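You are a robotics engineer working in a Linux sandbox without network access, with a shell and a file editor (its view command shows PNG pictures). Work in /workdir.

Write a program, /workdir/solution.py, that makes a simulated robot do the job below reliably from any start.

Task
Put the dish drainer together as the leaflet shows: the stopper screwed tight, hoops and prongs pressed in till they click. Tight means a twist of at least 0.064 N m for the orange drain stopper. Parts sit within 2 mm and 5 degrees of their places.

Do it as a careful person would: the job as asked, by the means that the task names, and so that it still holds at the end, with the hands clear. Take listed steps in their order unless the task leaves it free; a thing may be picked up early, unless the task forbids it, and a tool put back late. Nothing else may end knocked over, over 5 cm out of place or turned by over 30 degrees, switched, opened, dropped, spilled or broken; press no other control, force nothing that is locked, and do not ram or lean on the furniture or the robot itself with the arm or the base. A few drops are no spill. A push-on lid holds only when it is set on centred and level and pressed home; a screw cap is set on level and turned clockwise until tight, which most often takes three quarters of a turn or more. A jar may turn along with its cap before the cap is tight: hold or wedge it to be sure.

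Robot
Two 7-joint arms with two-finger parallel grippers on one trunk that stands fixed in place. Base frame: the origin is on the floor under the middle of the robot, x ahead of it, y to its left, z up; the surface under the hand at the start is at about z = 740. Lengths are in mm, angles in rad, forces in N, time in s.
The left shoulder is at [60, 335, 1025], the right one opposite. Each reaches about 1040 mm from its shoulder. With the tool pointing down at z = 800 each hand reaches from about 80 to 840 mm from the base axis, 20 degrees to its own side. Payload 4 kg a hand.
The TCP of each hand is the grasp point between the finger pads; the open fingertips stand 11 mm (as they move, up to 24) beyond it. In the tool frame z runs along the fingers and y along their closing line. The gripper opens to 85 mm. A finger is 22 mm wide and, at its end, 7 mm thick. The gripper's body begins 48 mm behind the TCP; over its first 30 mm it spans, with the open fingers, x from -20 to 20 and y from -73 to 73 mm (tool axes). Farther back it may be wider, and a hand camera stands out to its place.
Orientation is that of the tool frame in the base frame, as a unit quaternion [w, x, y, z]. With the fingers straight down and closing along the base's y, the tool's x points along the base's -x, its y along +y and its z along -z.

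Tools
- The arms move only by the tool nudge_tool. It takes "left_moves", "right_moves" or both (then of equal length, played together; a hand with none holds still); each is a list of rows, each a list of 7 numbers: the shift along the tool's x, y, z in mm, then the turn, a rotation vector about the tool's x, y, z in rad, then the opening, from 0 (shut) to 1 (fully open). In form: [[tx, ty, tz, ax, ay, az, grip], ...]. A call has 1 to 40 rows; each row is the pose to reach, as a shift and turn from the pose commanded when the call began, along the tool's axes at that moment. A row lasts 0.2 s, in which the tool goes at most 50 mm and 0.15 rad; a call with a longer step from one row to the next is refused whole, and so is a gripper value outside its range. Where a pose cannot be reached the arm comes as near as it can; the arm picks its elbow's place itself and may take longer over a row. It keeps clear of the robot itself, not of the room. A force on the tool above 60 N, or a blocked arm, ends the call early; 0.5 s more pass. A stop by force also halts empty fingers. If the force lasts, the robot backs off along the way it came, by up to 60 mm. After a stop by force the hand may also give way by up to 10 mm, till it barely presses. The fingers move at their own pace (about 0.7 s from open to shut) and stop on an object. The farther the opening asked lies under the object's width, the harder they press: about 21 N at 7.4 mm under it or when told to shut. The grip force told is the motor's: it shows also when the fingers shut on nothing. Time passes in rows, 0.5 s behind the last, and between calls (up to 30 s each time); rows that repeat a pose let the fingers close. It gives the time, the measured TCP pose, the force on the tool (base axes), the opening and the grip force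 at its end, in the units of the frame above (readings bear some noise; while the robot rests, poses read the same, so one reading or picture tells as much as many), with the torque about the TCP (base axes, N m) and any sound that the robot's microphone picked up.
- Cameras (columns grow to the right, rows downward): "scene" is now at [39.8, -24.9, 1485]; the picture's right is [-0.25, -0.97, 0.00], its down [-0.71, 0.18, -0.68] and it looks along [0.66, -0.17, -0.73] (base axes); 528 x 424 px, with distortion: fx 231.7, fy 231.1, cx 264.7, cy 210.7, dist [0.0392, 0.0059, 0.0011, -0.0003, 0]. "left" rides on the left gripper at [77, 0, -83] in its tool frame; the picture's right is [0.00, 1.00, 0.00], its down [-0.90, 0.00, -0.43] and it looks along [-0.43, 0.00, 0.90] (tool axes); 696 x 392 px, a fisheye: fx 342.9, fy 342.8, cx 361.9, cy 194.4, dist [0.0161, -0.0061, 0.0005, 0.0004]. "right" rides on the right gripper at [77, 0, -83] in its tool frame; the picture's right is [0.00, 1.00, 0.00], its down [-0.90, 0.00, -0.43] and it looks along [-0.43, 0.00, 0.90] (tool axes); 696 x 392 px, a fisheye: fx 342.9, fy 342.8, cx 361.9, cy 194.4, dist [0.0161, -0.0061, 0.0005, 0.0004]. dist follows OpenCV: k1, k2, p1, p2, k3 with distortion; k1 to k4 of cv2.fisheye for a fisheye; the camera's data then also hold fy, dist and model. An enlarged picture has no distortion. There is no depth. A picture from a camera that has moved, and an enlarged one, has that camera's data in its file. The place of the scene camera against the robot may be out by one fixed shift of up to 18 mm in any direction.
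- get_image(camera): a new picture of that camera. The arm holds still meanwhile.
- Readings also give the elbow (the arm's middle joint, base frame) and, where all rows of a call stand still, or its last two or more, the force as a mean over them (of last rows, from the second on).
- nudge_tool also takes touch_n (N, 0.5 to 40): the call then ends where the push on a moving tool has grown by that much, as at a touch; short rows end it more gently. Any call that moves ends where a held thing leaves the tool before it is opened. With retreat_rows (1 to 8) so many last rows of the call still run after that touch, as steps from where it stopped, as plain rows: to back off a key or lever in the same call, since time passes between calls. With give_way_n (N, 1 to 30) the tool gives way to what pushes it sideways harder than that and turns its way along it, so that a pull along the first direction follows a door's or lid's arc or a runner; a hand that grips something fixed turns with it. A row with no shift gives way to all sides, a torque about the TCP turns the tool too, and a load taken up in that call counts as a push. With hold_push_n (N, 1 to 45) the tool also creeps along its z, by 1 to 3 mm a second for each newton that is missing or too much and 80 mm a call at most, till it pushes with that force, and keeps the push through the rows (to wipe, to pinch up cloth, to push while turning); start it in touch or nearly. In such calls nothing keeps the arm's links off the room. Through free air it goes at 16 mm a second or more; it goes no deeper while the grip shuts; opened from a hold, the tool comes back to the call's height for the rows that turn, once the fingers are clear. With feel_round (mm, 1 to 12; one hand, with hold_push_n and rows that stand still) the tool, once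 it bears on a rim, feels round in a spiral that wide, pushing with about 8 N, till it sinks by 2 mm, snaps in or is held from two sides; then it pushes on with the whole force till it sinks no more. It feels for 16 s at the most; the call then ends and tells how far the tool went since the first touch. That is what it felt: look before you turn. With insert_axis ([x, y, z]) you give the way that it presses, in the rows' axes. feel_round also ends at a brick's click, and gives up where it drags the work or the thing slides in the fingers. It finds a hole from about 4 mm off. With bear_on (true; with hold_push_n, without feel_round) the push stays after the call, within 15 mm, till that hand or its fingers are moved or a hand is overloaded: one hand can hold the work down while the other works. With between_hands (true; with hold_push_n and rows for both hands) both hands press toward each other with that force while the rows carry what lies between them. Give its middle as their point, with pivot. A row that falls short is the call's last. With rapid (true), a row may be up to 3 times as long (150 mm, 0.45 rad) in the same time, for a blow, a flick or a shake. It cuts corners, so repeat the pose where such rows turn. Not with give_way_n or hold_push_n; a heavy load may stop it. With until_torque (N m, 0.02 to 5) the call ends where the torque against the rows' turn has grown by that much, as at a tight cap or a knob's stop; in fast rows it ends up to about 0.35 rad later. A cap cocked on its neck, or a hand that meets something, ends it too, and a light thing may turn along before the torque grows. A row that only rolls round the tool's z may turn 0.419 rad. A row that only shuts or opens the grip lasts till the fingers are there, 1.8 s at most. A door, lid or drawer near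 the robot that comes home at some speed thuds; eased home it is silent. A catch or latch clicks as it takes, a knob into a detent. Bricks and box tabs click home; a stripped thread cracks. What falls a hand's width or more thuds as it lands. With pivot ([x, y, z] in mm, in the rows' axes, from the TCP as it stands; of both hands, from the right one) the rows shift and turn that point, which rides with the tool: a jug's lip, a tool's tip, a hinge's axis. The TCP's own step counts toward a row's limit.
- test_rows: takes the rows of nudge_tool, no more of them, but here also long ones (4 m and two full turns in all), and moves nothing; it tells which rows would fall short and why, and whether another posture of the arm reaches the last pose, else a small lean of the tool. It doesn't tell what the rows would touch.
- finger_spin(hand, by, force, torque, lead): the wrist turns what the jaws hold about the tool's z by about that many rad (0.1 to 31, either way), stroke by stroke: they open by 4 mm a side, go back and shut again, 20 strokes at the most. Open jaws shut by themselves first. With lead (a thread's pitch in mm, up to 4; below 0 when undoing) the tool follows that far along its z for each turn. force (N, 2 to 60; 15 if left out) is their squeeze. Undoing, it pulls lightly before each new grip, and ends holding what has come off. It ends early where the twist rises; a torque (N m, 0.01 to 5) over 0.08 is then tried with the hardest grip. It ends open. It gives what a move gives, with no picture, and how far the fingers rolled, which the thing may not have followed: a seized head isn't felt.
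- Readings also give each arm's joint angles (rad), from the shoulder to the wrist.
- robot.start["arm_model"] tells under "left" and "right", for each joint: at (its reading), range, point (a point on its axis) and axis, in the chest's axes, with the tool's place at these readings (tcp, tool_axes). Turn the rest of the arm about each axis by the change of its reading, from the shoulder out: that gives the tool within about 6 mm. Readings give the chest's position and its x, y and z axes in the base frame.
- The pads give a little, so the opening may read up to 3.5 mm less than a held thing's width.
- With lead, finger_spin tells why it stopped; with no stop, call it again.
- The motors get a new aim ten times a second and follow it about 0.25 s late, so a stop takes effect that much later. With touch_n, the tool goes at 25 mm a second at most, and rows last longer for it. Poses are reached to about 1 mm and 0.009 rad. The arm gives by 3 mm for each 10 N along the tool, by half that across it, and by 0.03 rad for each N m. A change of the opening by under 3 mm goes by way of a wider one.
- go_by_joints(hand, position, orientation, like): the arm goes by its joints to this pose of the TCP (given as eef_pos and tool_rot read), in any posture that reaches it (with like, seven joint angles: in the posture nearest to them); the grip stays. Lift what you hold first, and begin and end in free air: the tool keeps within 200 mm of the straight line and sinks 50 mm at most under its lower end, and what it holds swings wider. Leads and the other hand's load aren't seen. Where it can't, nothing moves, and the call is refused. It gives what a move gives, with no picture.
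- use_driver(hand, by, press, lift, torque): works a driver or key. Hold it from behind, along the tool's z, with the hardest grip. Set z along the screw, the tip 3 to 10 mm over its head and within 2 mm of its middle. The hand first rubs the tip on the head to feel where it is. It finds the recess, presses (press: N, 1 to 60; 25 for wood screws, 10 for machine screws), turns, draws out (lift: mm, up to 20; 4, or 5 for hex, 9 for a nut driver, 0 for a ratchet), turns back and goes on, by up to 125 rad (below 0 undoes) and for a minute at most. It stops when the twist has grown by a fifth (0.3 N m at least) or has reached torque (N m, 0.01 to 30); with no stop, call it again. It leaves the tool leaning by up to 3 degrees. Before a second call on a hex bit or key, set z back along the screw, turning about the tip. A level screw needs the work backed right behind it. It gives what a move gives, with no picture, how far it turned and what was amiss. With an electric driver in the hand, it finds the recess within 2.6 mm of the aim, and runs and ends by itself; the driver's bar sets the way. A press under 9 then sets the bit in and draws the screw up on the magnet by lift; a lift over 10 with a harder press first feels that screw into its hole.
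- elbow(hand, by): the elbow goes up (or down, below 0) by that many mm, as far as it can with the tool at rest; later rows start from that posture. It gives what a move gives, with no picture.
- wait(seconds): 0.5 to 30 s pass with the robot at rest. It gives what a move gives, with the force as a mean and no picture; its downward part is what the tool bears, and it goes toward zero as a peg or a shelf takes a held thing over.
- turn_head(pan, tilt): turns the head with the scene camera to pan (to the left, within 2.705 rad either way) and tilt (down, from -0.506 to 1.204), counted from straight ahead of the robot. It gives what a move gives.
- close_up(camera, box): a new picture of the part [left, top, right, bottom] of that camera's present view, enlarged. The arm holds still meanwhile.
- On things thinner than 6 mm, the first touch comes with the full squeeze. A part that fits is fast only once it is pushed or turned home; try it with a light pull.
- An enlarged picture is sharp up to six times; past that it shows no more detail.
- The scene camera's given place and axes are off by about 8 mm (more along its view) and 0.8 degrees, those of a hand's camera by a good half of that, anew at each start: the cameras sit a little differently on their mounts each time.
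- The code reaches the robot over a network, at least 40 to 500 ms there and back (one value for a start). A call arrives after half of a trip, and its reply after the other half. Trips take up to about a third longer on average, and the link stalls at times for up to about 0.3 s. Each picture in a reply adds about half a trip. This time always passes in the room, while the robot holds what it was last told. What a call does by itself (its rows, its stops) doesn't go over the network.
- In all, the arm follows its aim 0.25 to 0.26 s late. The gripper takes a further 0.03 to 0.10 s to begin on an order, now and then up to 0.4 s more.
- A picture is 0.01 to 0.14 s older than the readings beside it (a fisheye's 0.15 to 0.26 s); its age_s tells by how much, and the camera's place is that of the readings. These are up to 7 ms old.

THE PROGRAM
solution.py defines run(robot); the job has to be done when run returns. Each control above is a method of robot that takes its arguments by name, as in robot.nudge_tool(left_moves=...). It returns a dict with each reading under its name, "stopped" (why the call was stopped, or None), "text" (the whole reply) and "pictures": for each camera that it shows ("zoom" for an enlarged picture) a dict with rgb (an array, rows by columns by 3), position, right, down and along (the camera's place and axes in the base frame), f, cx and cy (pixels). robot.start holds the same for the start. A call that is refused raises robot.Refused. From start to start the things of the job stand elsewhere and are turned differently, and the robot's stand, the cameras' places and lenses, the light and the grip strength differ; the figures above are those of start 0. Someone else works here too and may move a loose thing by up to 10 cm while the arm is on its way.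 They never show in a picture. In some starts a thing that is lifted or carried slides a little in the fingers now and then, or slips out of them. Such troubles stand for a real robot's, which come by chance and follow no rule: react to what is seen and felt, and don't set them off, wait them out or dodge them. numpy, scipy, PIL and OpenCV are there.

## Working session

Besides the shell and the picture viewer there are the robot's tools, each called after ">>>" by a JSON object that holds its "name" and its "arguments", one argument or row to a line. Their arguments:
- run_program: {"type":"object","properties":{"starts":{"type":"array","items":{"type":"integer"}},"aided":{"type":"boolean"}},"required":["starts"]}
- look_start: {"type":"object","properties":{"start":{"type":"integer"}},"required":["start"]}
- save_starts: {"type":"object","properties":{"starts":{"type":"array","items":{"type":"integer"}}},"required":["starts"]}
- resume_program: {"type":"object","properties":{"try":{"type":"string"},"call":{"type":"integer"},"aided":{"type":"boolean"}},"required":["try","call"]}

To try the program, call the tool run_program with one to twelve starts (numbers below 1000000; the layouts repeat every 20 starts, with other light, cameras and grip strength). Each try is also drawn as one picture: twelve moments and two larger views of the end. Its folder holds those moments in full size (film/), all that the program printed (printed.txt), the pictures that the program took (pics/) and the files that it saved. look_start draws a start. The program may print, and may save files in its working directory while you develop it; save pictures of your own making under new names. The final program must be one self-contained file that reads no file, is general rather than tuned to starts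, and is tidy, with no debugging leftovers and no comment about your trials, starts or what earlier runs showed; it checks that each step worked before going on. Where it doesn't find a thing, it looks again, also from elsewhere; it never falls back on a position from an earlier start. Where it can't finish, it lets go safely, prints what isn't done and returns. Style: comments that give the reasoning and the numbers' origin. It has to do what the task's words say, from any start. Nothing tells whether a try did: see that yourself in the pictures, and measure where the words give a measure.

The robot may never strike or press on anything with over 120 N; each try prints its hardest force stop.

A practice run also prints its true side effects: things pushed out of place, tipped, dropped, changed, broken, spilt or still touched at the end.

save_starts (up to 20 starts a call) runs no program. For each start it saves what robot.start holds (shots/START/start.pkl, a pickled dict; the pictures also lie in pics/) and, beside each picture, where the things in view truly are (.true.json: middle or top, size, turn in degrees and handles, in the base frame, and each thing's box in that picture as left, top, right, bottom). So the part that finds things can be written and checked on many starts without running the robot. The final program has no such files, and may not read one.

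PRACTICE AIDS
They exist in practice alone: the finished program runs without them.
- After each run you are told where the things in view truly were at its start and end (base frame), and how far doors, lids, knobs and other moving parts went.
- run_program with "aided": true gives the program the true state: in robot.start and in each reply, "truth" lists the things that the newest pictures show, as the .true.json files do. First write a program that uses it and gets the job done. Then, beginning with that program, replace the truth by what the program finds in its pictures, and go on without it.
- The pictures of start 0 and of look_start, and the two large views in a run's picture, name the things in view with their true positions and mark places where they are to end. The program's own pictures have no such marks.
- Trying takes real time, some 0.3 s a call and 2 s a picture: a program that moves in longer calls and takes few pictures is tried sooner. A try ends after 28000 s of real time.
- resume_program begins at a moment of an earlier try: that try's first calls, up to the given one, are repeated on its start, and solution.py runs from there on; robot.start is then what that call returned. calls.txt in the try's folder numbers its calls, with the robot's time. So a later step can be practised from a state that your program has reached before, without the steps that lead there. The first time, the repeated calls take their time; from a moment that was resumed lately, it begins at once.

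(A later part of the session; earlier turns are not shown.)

```bash
cd /workdir && ls && ls runs | tail -12 && cmp solution.py /tmp/solution_final_0930.py && echo same && wc -l solution.py && cat runs/029_start241/printed.txt | tail -60
```

```text
dev
pics
runs
shots
solution.py
start0
truth.py
027_start255
027_start257
027_start258
027_start259
028_start244
029_start241
029_start243
029_start245
029_start247
029_start248
029_start251
029_start252
same
2137 solution.py
Looking again: the hoop has left the fingers.
Looking again: the hoop is not where it was.
Looking again: no hoop is seen where it can be gripped.
Looking again: no hoop is seen where it can be gripped.
Looking again: no hoop is seen where it can be gripped.
Looking again: no hoop is seen where it can be gripped.
Looking again: no hoop is seen where it can be gripped.
Looking again: no hoop is seen where it can be gripped.
Looking again: no hoop is seen where it can be gripped.
Looking again: no hoop is seen where it can be gripped.
Looking again: no hoop is seen where it can be gripped.
Looking again: no hoop is seen where it can be gripped.
Looking again: no hoop is seen where it can be gripped.
Looking again: no hoop is seen where it can be gripped.
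Looking again: no hoop is seen where it can be gripped.
Looking again: no hoop is seen where it can be gripped.
Looking again: no hoop is seen where it can be gripped.
Not done: hoop, holder, divider.
```

```bash
cd /workdir && cat dev/endcheck.py && cat dev/t90.py && ls runs/029_start241 && ls runs/029_start241/film && head -150 runs/029_start241/calls.txt | cut -c1-200
```

```text
# stdin lines: start basex basey yaw | x y z ... (13 parts, any order)
from lib import *
for l in sys.stdin:
    a,b=l.split('|'); n,x,y,yaw=a.split(); P=np.array(b.split(),float).reshape(-1,3); best=None
    for dy in np.arange(-.5,.51,.1):        # the yaw is told to 1 degree
        B=shift(float(x),float(y),740)@turn(Z*(float(yaw)+dy)*DEG); W=np.array([apply(B@T,m.centre) for m,T in STEPS])
        e=np.linalg.norm(W[:,None]-P[None],axis=2).min(1)
        if best is None or (e**2).sum()<(best**2).sum(): best=e
    print(n,len(P),'worst %.1f mm'%best.max(),STEPS[best.argmax()].model.name)
# python3 t90.py RUN T0 T1 SIZE [step] : pictures of a final-build run between two robot times
from lib import *
import json
from rec import save
d=glob.glob(f'/workdir/runs/{sys.argv[1]}*')[0]
calls=[(int(l.split()[0]),float(l.split()[1])) for l in open(d+'/calls.txt') if l.split()[3] in('get_image','close_up')]
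files=sorted((f for f in glob.glob(d+'/pics/*.png') if not os.path.basename(f).startswith('000_')),key=lambda f:int(os.path.basename(f).split('_')[0]))
sel=[(c,t,f) for (c,t),f in zip(calls,files) if float(sys.argv[2])<=t<=float(sys.argv[3])][::int(sys.argv[5]) if len(sys.argv)>5 else 1][:12]
ims=[]
for c,t,f in sel:
    im=cv2.imread(f); cv2.putText(im,f'{c} {t:.0f}s',(8,34),0,1.1,(255,0,255),2); ims.append(im)
print(len(calls),len(files),[(c,t) for c,t,f in sel]); save(ims,4,int(sys.argv[4]))
calls.txt
film
film.png
pics
printed.txt
solution.py
00_0s.png
01_79s.png
02_168s.png
03_331s.png
04_632s.png
05_871s.png
06_1202s.png
07_1486s.png
08_2058s.png
09_2814s.png
10_3134s.png
11_3511s.png
1 7.3 s nudge_tool
2 9.0 s nudge_tool
3 10.9 s nudge_tool
4 13.0 s elbow
5 14.1 s nudge_tool
6 15.2 s wait
7 15.4 s get_image
8 20.7 s nudge_tool
9 21.8 s wait
10 22.0 s get_image
11 26.9 s nudge_tool
12 28.3 s elbow
13 29.4 s nudge_tool
14 30.6 s wait
15 30.8 s get_image
16 34.0 s nudge_tool
17 35.2 s wait
18 35.4 s get_image
19 38.4 s nudge_tool
20 39.6 s wait
21 39.8 s get_image
22 42.8 s nudge_tool
23 44.0 s wait
24 44.2 s get_image
25 47.4 s nudge_tool
26 48.6 s wait
27 48.8 s get_image
28 51.2 s nudge_tool
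29 52.4 s wait
30 52.6 s get_image
31 54.8 s nudge_tool
32 56.0 s wait
33 56.2 s get_image
34 58.2 s nudge_tool
35 59.4 s wait
36 59.6 s get_image
37 64.4 s nudge_tool
38 66.2 s elbow
39 67.3 s nudge_tool
40 68.6 s wait
41 68.8 s get_image
42 73.2 s nudge_tool
43 74.4 s wait
44 74.6 s get_image
45 78.8 s nudge_tool
46 80.0 s wait
47 80.2 s get_image
48 82.4 s nudge_tool
49 83.6 s wait
50 83.8 s get_image
51 86.1 s nudge_tool
52 87.4 s elbow
53 88.5 s nudge_tool
54 89.7 s wait
55 89.9 s get_image
56 94.8 s nudge_tool
57 96.9 s elbow
58 98.0 s nudge_tool
59 99.1 s wait
60 99.3 s get_image
61 101.5 s nudge_tool
62 102.8 s wait
63 102.9 s get_image
64 105.0 s nudge_tool
65 106.2 s wait
66 106.3 s get_image
67 110.6 s nudge_tool
68 111.8 s wait
69 111.9 s get_image
70 142.9 s nudge_tool
71 144.1 s wait
72 144.3 s close_up
73 149.5 s nudge_tool
74 150.7 s wait
75 150.9 s close_up
76 156.3 s nudge_tool
77 158.2 s elbow
78 159.3 s nudge_tool
79 160.6 s wait
80 160.8 s close_up
81 166.9 s nudge_tool
82 168.1 s wait
83 168.3 s close_up
84 172.8 s nudge_tool
85 174.0 s wait
86 174.2 s close_up
87 176.1 s nudge_tool
88 177.2 s nudge_tool
89 179.1 s nudge_tool
90 180.6 s nudge_tool
91 183.3 s nudge_tool
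92 185.8 s nudge_tool
93 187.0 s wait
94 187.2 s get_image
95 187.5 s close_up
96 192.4 s nudge_tool
97 193.6 s wait
98 193.8 s get_image
99 194.0 s close_up
100 195.4 s nudge_tool
101 198.9 s nudge_tool
102 216.2 s nudge_tool
103 217.3 s nudge_tool
104 218.6 s nudge_tool
105 219.9 s nudge_tool
106 221.2 s nudge_tool
107 222.4 s wait
108 222.6 s get_image
109 222.9 s close_up
110 227.8 s nudge_tool
111 228.9 s nudge_tool
112 230.4 s nudge_tool
113 235.4 s nudge_tool
114 239.5 s nudge_tool
115 240.6 s nudge_tool
116 241.7 s nudge_tool
117 242.9 s nudge_tool
118 244.2 s wait
119 244.3 s get_image
120 244.6 s close_up
121 250.4 s nudge_tool
122 255.0 s nudge_tool
123 256.1 s nudge_tool
124 257.6 s nudge_tool
125 262.5 s nudge_tool
126 266.4 s nudge_tool
127 267.6 s nudge_tool
128 268.6 s nudge_tool
129 269.9 s nudge_tool
130 271.1 s wait
131 271.3 s get_image
132 271.6 s close_up
133 277.4 s nudge_tool
134 282.0 s nudge_tool
135 283.1 s nudge_tool
136 284.6 s nudge_tool
137 289.5 s nudge_tool
138 293.5 s nudge_tool
139 294.5 s nudge_tool
140 295.6 s nudge_tool
141 296.7 s nudge_tool
142 298.0 s nudge_tool
143 299.2 s wait
144 299.4 s get_image
145 299.7 s close_up
146 305.5 s nudge_tool
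147 310.0 s nudge_tool
148 311.1 s nudge_tool
149 312.2 s nudge_tool
150 313.7 s nudge_tool
```

View /workdir/runs/029_start241/film.png

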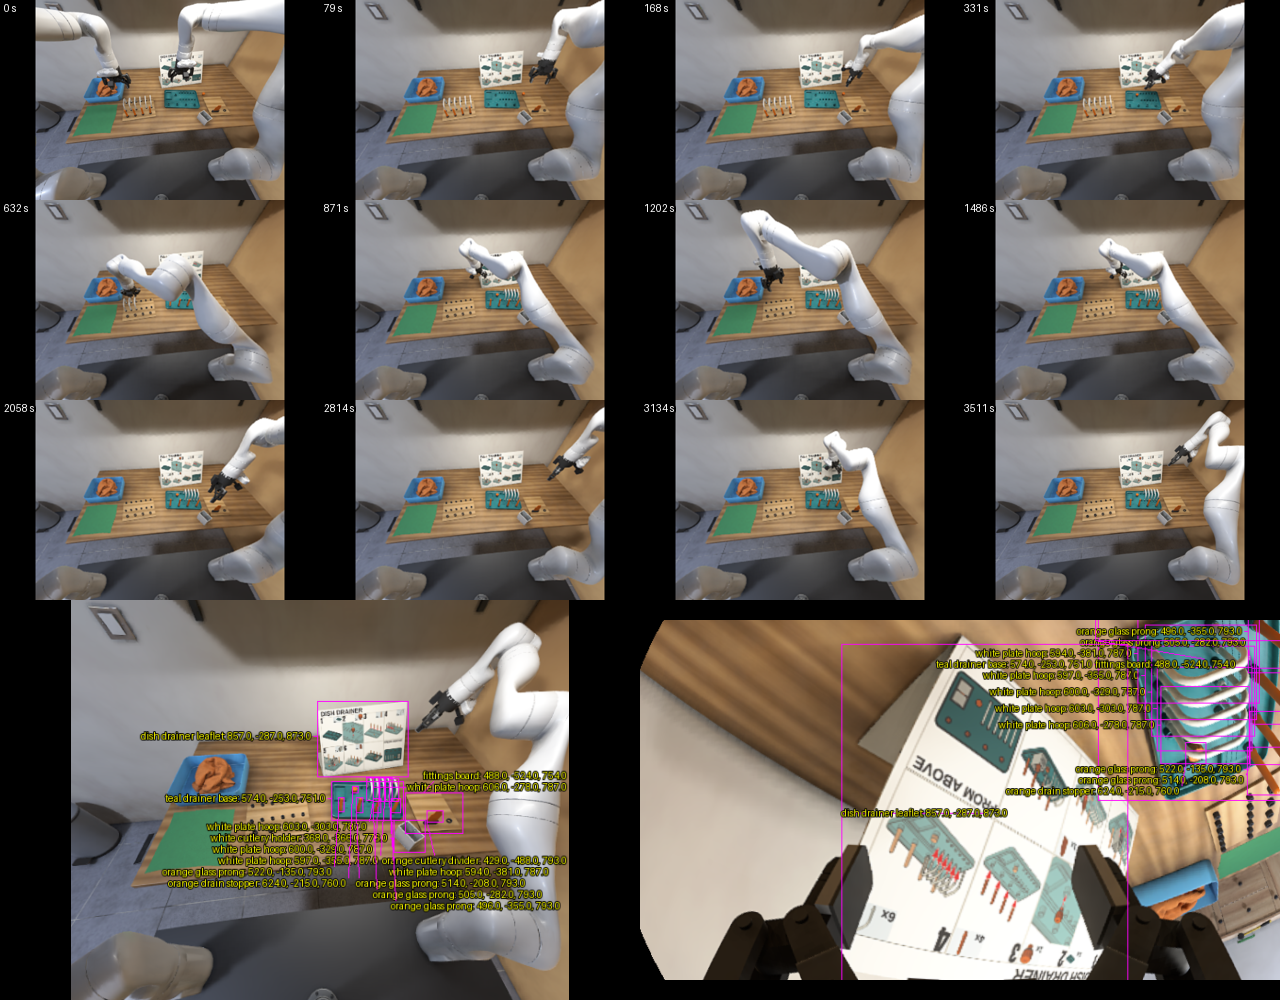

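```bash
cd /workdir && awk '$2>740 && $2<960' runs/029_start241/calls.txt | tr '\n' ';' | cut -c1-5000; echo; cd dev && python3 t90.py 029_start241 770 900 480
```

```text
419 744.3 s nudge_tool;420 745.5 s wait;421 745.6 s get_image;422 782.2 s nudge_tool;423 783.4 s wait;424 783.6 s close_up;425 786.6 s nudge_tool;426 788.8 s nudge_tool;427 791.0 s nudge_tool;428 793.7 s nudge_tool;429 797.6 s nudge_tool;430 798.8 s wait;431 799.0 s get_image;432 799.3 s close_up;433 804.4 s nudge_tool;434 805.6 s wait;435 805.8 s get_image;436 806.0 s close_up;437 807.4 s nudge_tool;438 808.6 s wait;439 808.8 s get_image;440 809.1 s close_up;441 809.6 s get_image;442 809.9 s close_up;443 811.3 s nudge_tool;444 812.4 s nudge_tool;445 816.6 s nudge_tool;446 818.0 s nudge_tool;447 820.3 s nudge_tool;448 821.5 s wait;449 821.6 s get_image;450 822.0 s close_up;451 826.4 s nudge_tool;452 827.5 s wait;453 827.7 s close_up;454 830.7 s nudge_tool;455 831.8 s nudge_tool;456 833.8 s nudge_tool;457 835.2 s nudge_tool;458 838.0 s nudge_tool;459 842.0 s nudge_tool;460 843.1 s wait;461 843.3 s get_image;462 843.6 s close_up;463 848.6 s nudge_tool;464 849.8 s wait;465 850.0 s get_image;466 850.3 s close_up;467 851.7 s nudge_tool;468 852.8 s nudge_tool;469 853.9 s nudge_tool;470 857.8 s nudge_tool;471 859.1 s nudge_tool;472 861.4 s nudge_tool;473 862.6 s wait;474 862.8 s get_image;475 863.1 s close_up;476 869.5 s nudge_tool;477 870.7 s wait;478 870.8 s close_up;479 875.5 s nudge_tool;480 876.7 s wait;481 876.9 s close_up;482 881.5 s nudge_tool;483 882.7 s wait;484 882.9 s close_up;485 890.3 s nudge_tool;486 891.5 s wait;487 891.7 s close_up;488 894.2 s nudge_tool;489 895.4 s wait;490 895.6 s get_image;491 895.9 s close_up;492 898.6 s nudge_tool;493 899.8 s wait;494 900.0 s get_image;495 902.6 s nudge_tool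;496 903.6 s elbow;497 904.7 s nudge_tool;498 905.9 s wait;499 906.1 s get_image;500 908.1 s nudge_tool;501 909.7 s elbow;502 910.8 s nudge_tool;503 912.0 s wait;504 912.2 s get_image;505 914.6 s nudge_tool;506 915.8 s wait;507 916.0 s get_image;508 920.5 s nudge_tool;509 921.7 s wait;510 921.9 s get_image;511 926.3 s nudge_tool;512 927.5 s wait;513 927.7 s get_image;514 930.8 s nudge_tool;515 932.0 s wait;516 932.2 s get_image;517 934.6 s nudge_tool;518 935.8 s wait;519 936.0 s get_image;520 938.3 s nudge_tool;521 939.5 s wait;522 939.6 s get_image;523 941.9 s nudge_tool;524 943.1 s wait;525 943.3 s get_image;526 948.1 s nudge_tool;527 949.1 s elbow;528 950.2 s nudge_tool;529 951.4 s wait;530 951.6 s get_image;531 954.0 s nudge_tool;532 955.8 s elbow;533 956.9 s nudge_tool;534 958.1 s wait;535 958.3 s get_image;

593 593 [(424, 783.6), (431, 799.0), (432, 799.3), (435, 805.8), (436, 806.0), (439, 808.8), (440, 809.1), (441, 809.6), (442, 809.9), (449, 821.6), (450, 822.0), (453, 827.7)]
```

```bash
cd /workdir/dev && python3 t90.py 029_start241 825 897 480
```

```text
593 593 [(453, 827.7), (461, 843.3), (462, 843.6), (465, 850.0), (466, 850.3), (474, 862.8), (475, 863.1), (478, 870.8), (481, 876.9), (484, 882.9), (487, 891.7), (490, 895.6)]
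```

View /workdir/pics/t.png

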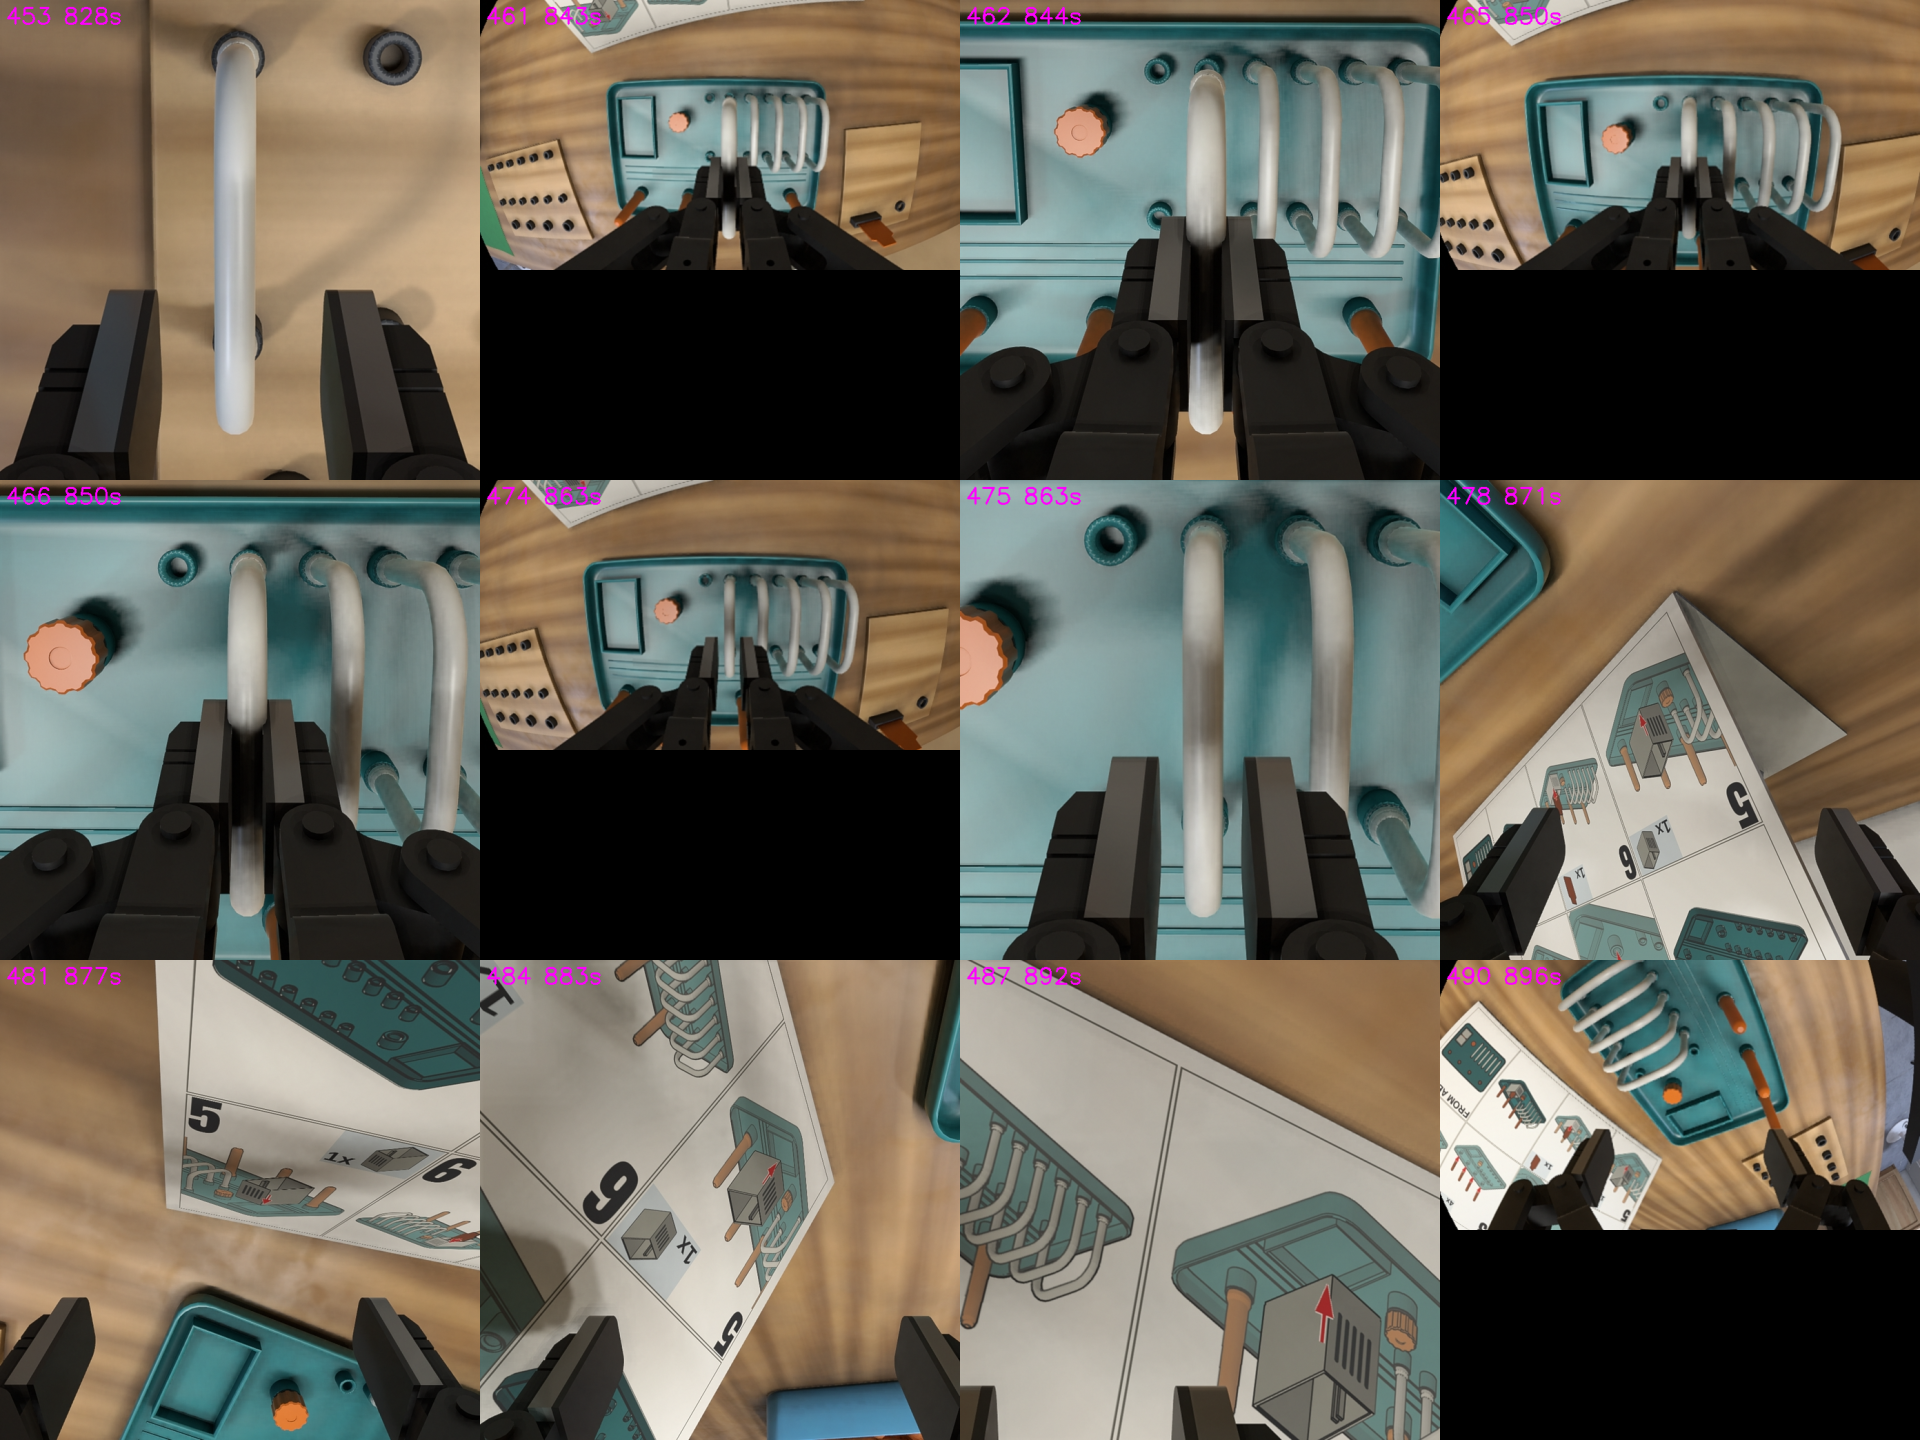

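```bash
cd /workdir && awk '$2>400 && $2<745' runs/029_start241/calls.txt | tr '\n' ';' | sed 's/nudge_tool/n/g; s/ s / /g' | cut -c1-5000; echo; cd dev && python3 t90.py 029_start241 590 750 480 3
```

```text
198 402.0 n;199 405.1 n;200 406.3 wait;201 406.4 get_image;202 406.7 close_up;203 411.6 n;204 412.8 wait;205 413.0 get_image;206 413.2 close_up;207 414.7 n;208 418.4 n;209 419.7 n;210 422.0 n;211 423.2 wait;212 423.4 get_image;213 423.7 close_up;214 427.4 n;215 428.6 wait;216 428.8 close_up;217 431.8 n;218 432.9 n;219 434.7 n;220 436.2 n;221 438.9 n;222 442.1 n;223 443.2 wait;224 443.4 get_image;225 443.7 close_up;226 448.7 n;227 449.9 wait;228 450.1 get_image;229 450.4 close_up;230 451.7 n;231 455.6 n;232 458.2 n;233 459.5 n;234 461.8 n;235 463.0 wait;236 463.2 get_image;237 463.5 close_up;238 467.0 n;239 468.2 wait;240 468.4 close_up;241 471.8 n;242 472.9 n;243 474.8 n;244 476.2 n;245 478.9 n;246 482.0 n;247 483.2 wait;248 483.4 get_image;249 483.8 close_up;250 488.8 n;251 490.0 wait;252 490.2 get_image;253 490.5 close_up;254 491.9 n;255 494.5 n;256 495.6 n;257 496.7 n;258 497.9 wait;259 498.1 get_image;260 498.4 close_up;261 499.8 n;262 503.9 n;263 506.2 n;264 507.6 n;265 509.8 n;266 511.0 wait;267 511.2 get_image;268 511.5 close_up;269 517.1 n;270 518.3 wait;271 518.5 close_up;272 521.2 n;273 523.1 n;274 524.6 n;275 527.3 n;276 530.8 n;277 532.0 wait;278 532.2 get_image;279 532.5 close_up;280 537.6 n;281 538.8 wait;282 539.0 get_image;283 539.3 close_up;284 540.8 n;285 544.9 n;286 546.0 n;287 547.3 n;288 549.6 n;289 550.8 wait;290 550.9 get_image;291 551.2 close_up;292 555.1 n;293 556.4 wait;294 556.5 close_up;295 559.2 n;296 560.3 n;297 562.2 n;298 563.7 n;299 566.4 n;300 569.8 n;301 571.0 wait;302 571.2 get_image;303 571.5 close_up;304 576.6 n;305 577.8 wait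;306 578.0 get_image;307 578.2 close_up;308 579.7 n;309 583.8 n;310 585.1 n;311 587.5 n;312 588.7 wait;313 588.9 get_image;314 589.2 close_up;315 593.0 n;316 594.2 wait;317 594.4 close_up;318 597.2 n;319 599.1 n;320 600.5 n;321 603.3 n;322 606.9 n;323 608.1 wait;324 608.3 get_image;325 608.6 close_up;326 613.6 n;327 614.8 wait;328 615.0 get_image;329 615.3 close_up;330 616.8 n;331 617.8 n;332 619.0 n;333 623.1 n;334 624.4 n;335 626.7 n;336 627.9 wait;337 628.1 get_image;338 628.3 close_up;339 632.5 n;340 633.6 wait;341 633.8 close_up;342 636.8 n;343 637.9 n;344 639.8 n;345 641.3 n;346 644.0 n;347 646.6 n;348 647.7 n;349 649.9 n;350 651.1 wait;351 651.3 get_image;352 651.6 close_up;353 654.9 n;354 656.3 elbow;355 657.4 n;356 658.6 wait;357 658.8 get_image;358 661.4 n;359 662.4 elbow;360 663.5 n;361 664.7 wait;362 664.9 get_image;363 665.2 close_up;364 667.2 n;365 668.7 elbow;366 669.8 n;367 671.0 wait;368 671.2 get_image;369 674.1 n;370 675.3 wait;371 675.5 get_image;372 678.5 n;373 679.7 wait;374 679.9 get_image;375 683.1 n;376 684.3 wait;377 684.5 get_image;378 688.9 n;379 690.1 wait;380 690.3 get_image;381 692.7 n;382 693.9 wait;383 694.1 get_image;384 696.1 n;385 697.3 wait;386 697.5 get_image;387 700.0 n;388 701.2 wait;389 701.4 get_image;390 703.7 n;391 704.9 wait;392 705.1 get_image;393 708.0 n;394 709.2 wait;395 709.4 get_image;396 715.0 n;397 716.2 wait;398 716.4 get_image;399 718.8 n;400 719.8 elbow;401 720.9 n;402 722.1 wait;403 722.3 get_image;404 724.5 n;405 725.8 elbow;406 727.0 n;407 728.1 wait;408 728.3 get_image;409 729.9 n;410 731.3 elbow;411 732.4 n;412 733.6 wait;413 733.8 get_image;414 736.1 n;415 737.5 elbow;416 738.5 n;417 739.7 wait;418 739.9 get_image;419 744.3 n;

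593 593 [(317, 594.4), (328, 615.0), (338, 628.3), (352, 651.6), (363, 665.2), (374, 679.9), (383, 694.1), (392, 705.1), (403, 722.3), (418, 739.9)]
```

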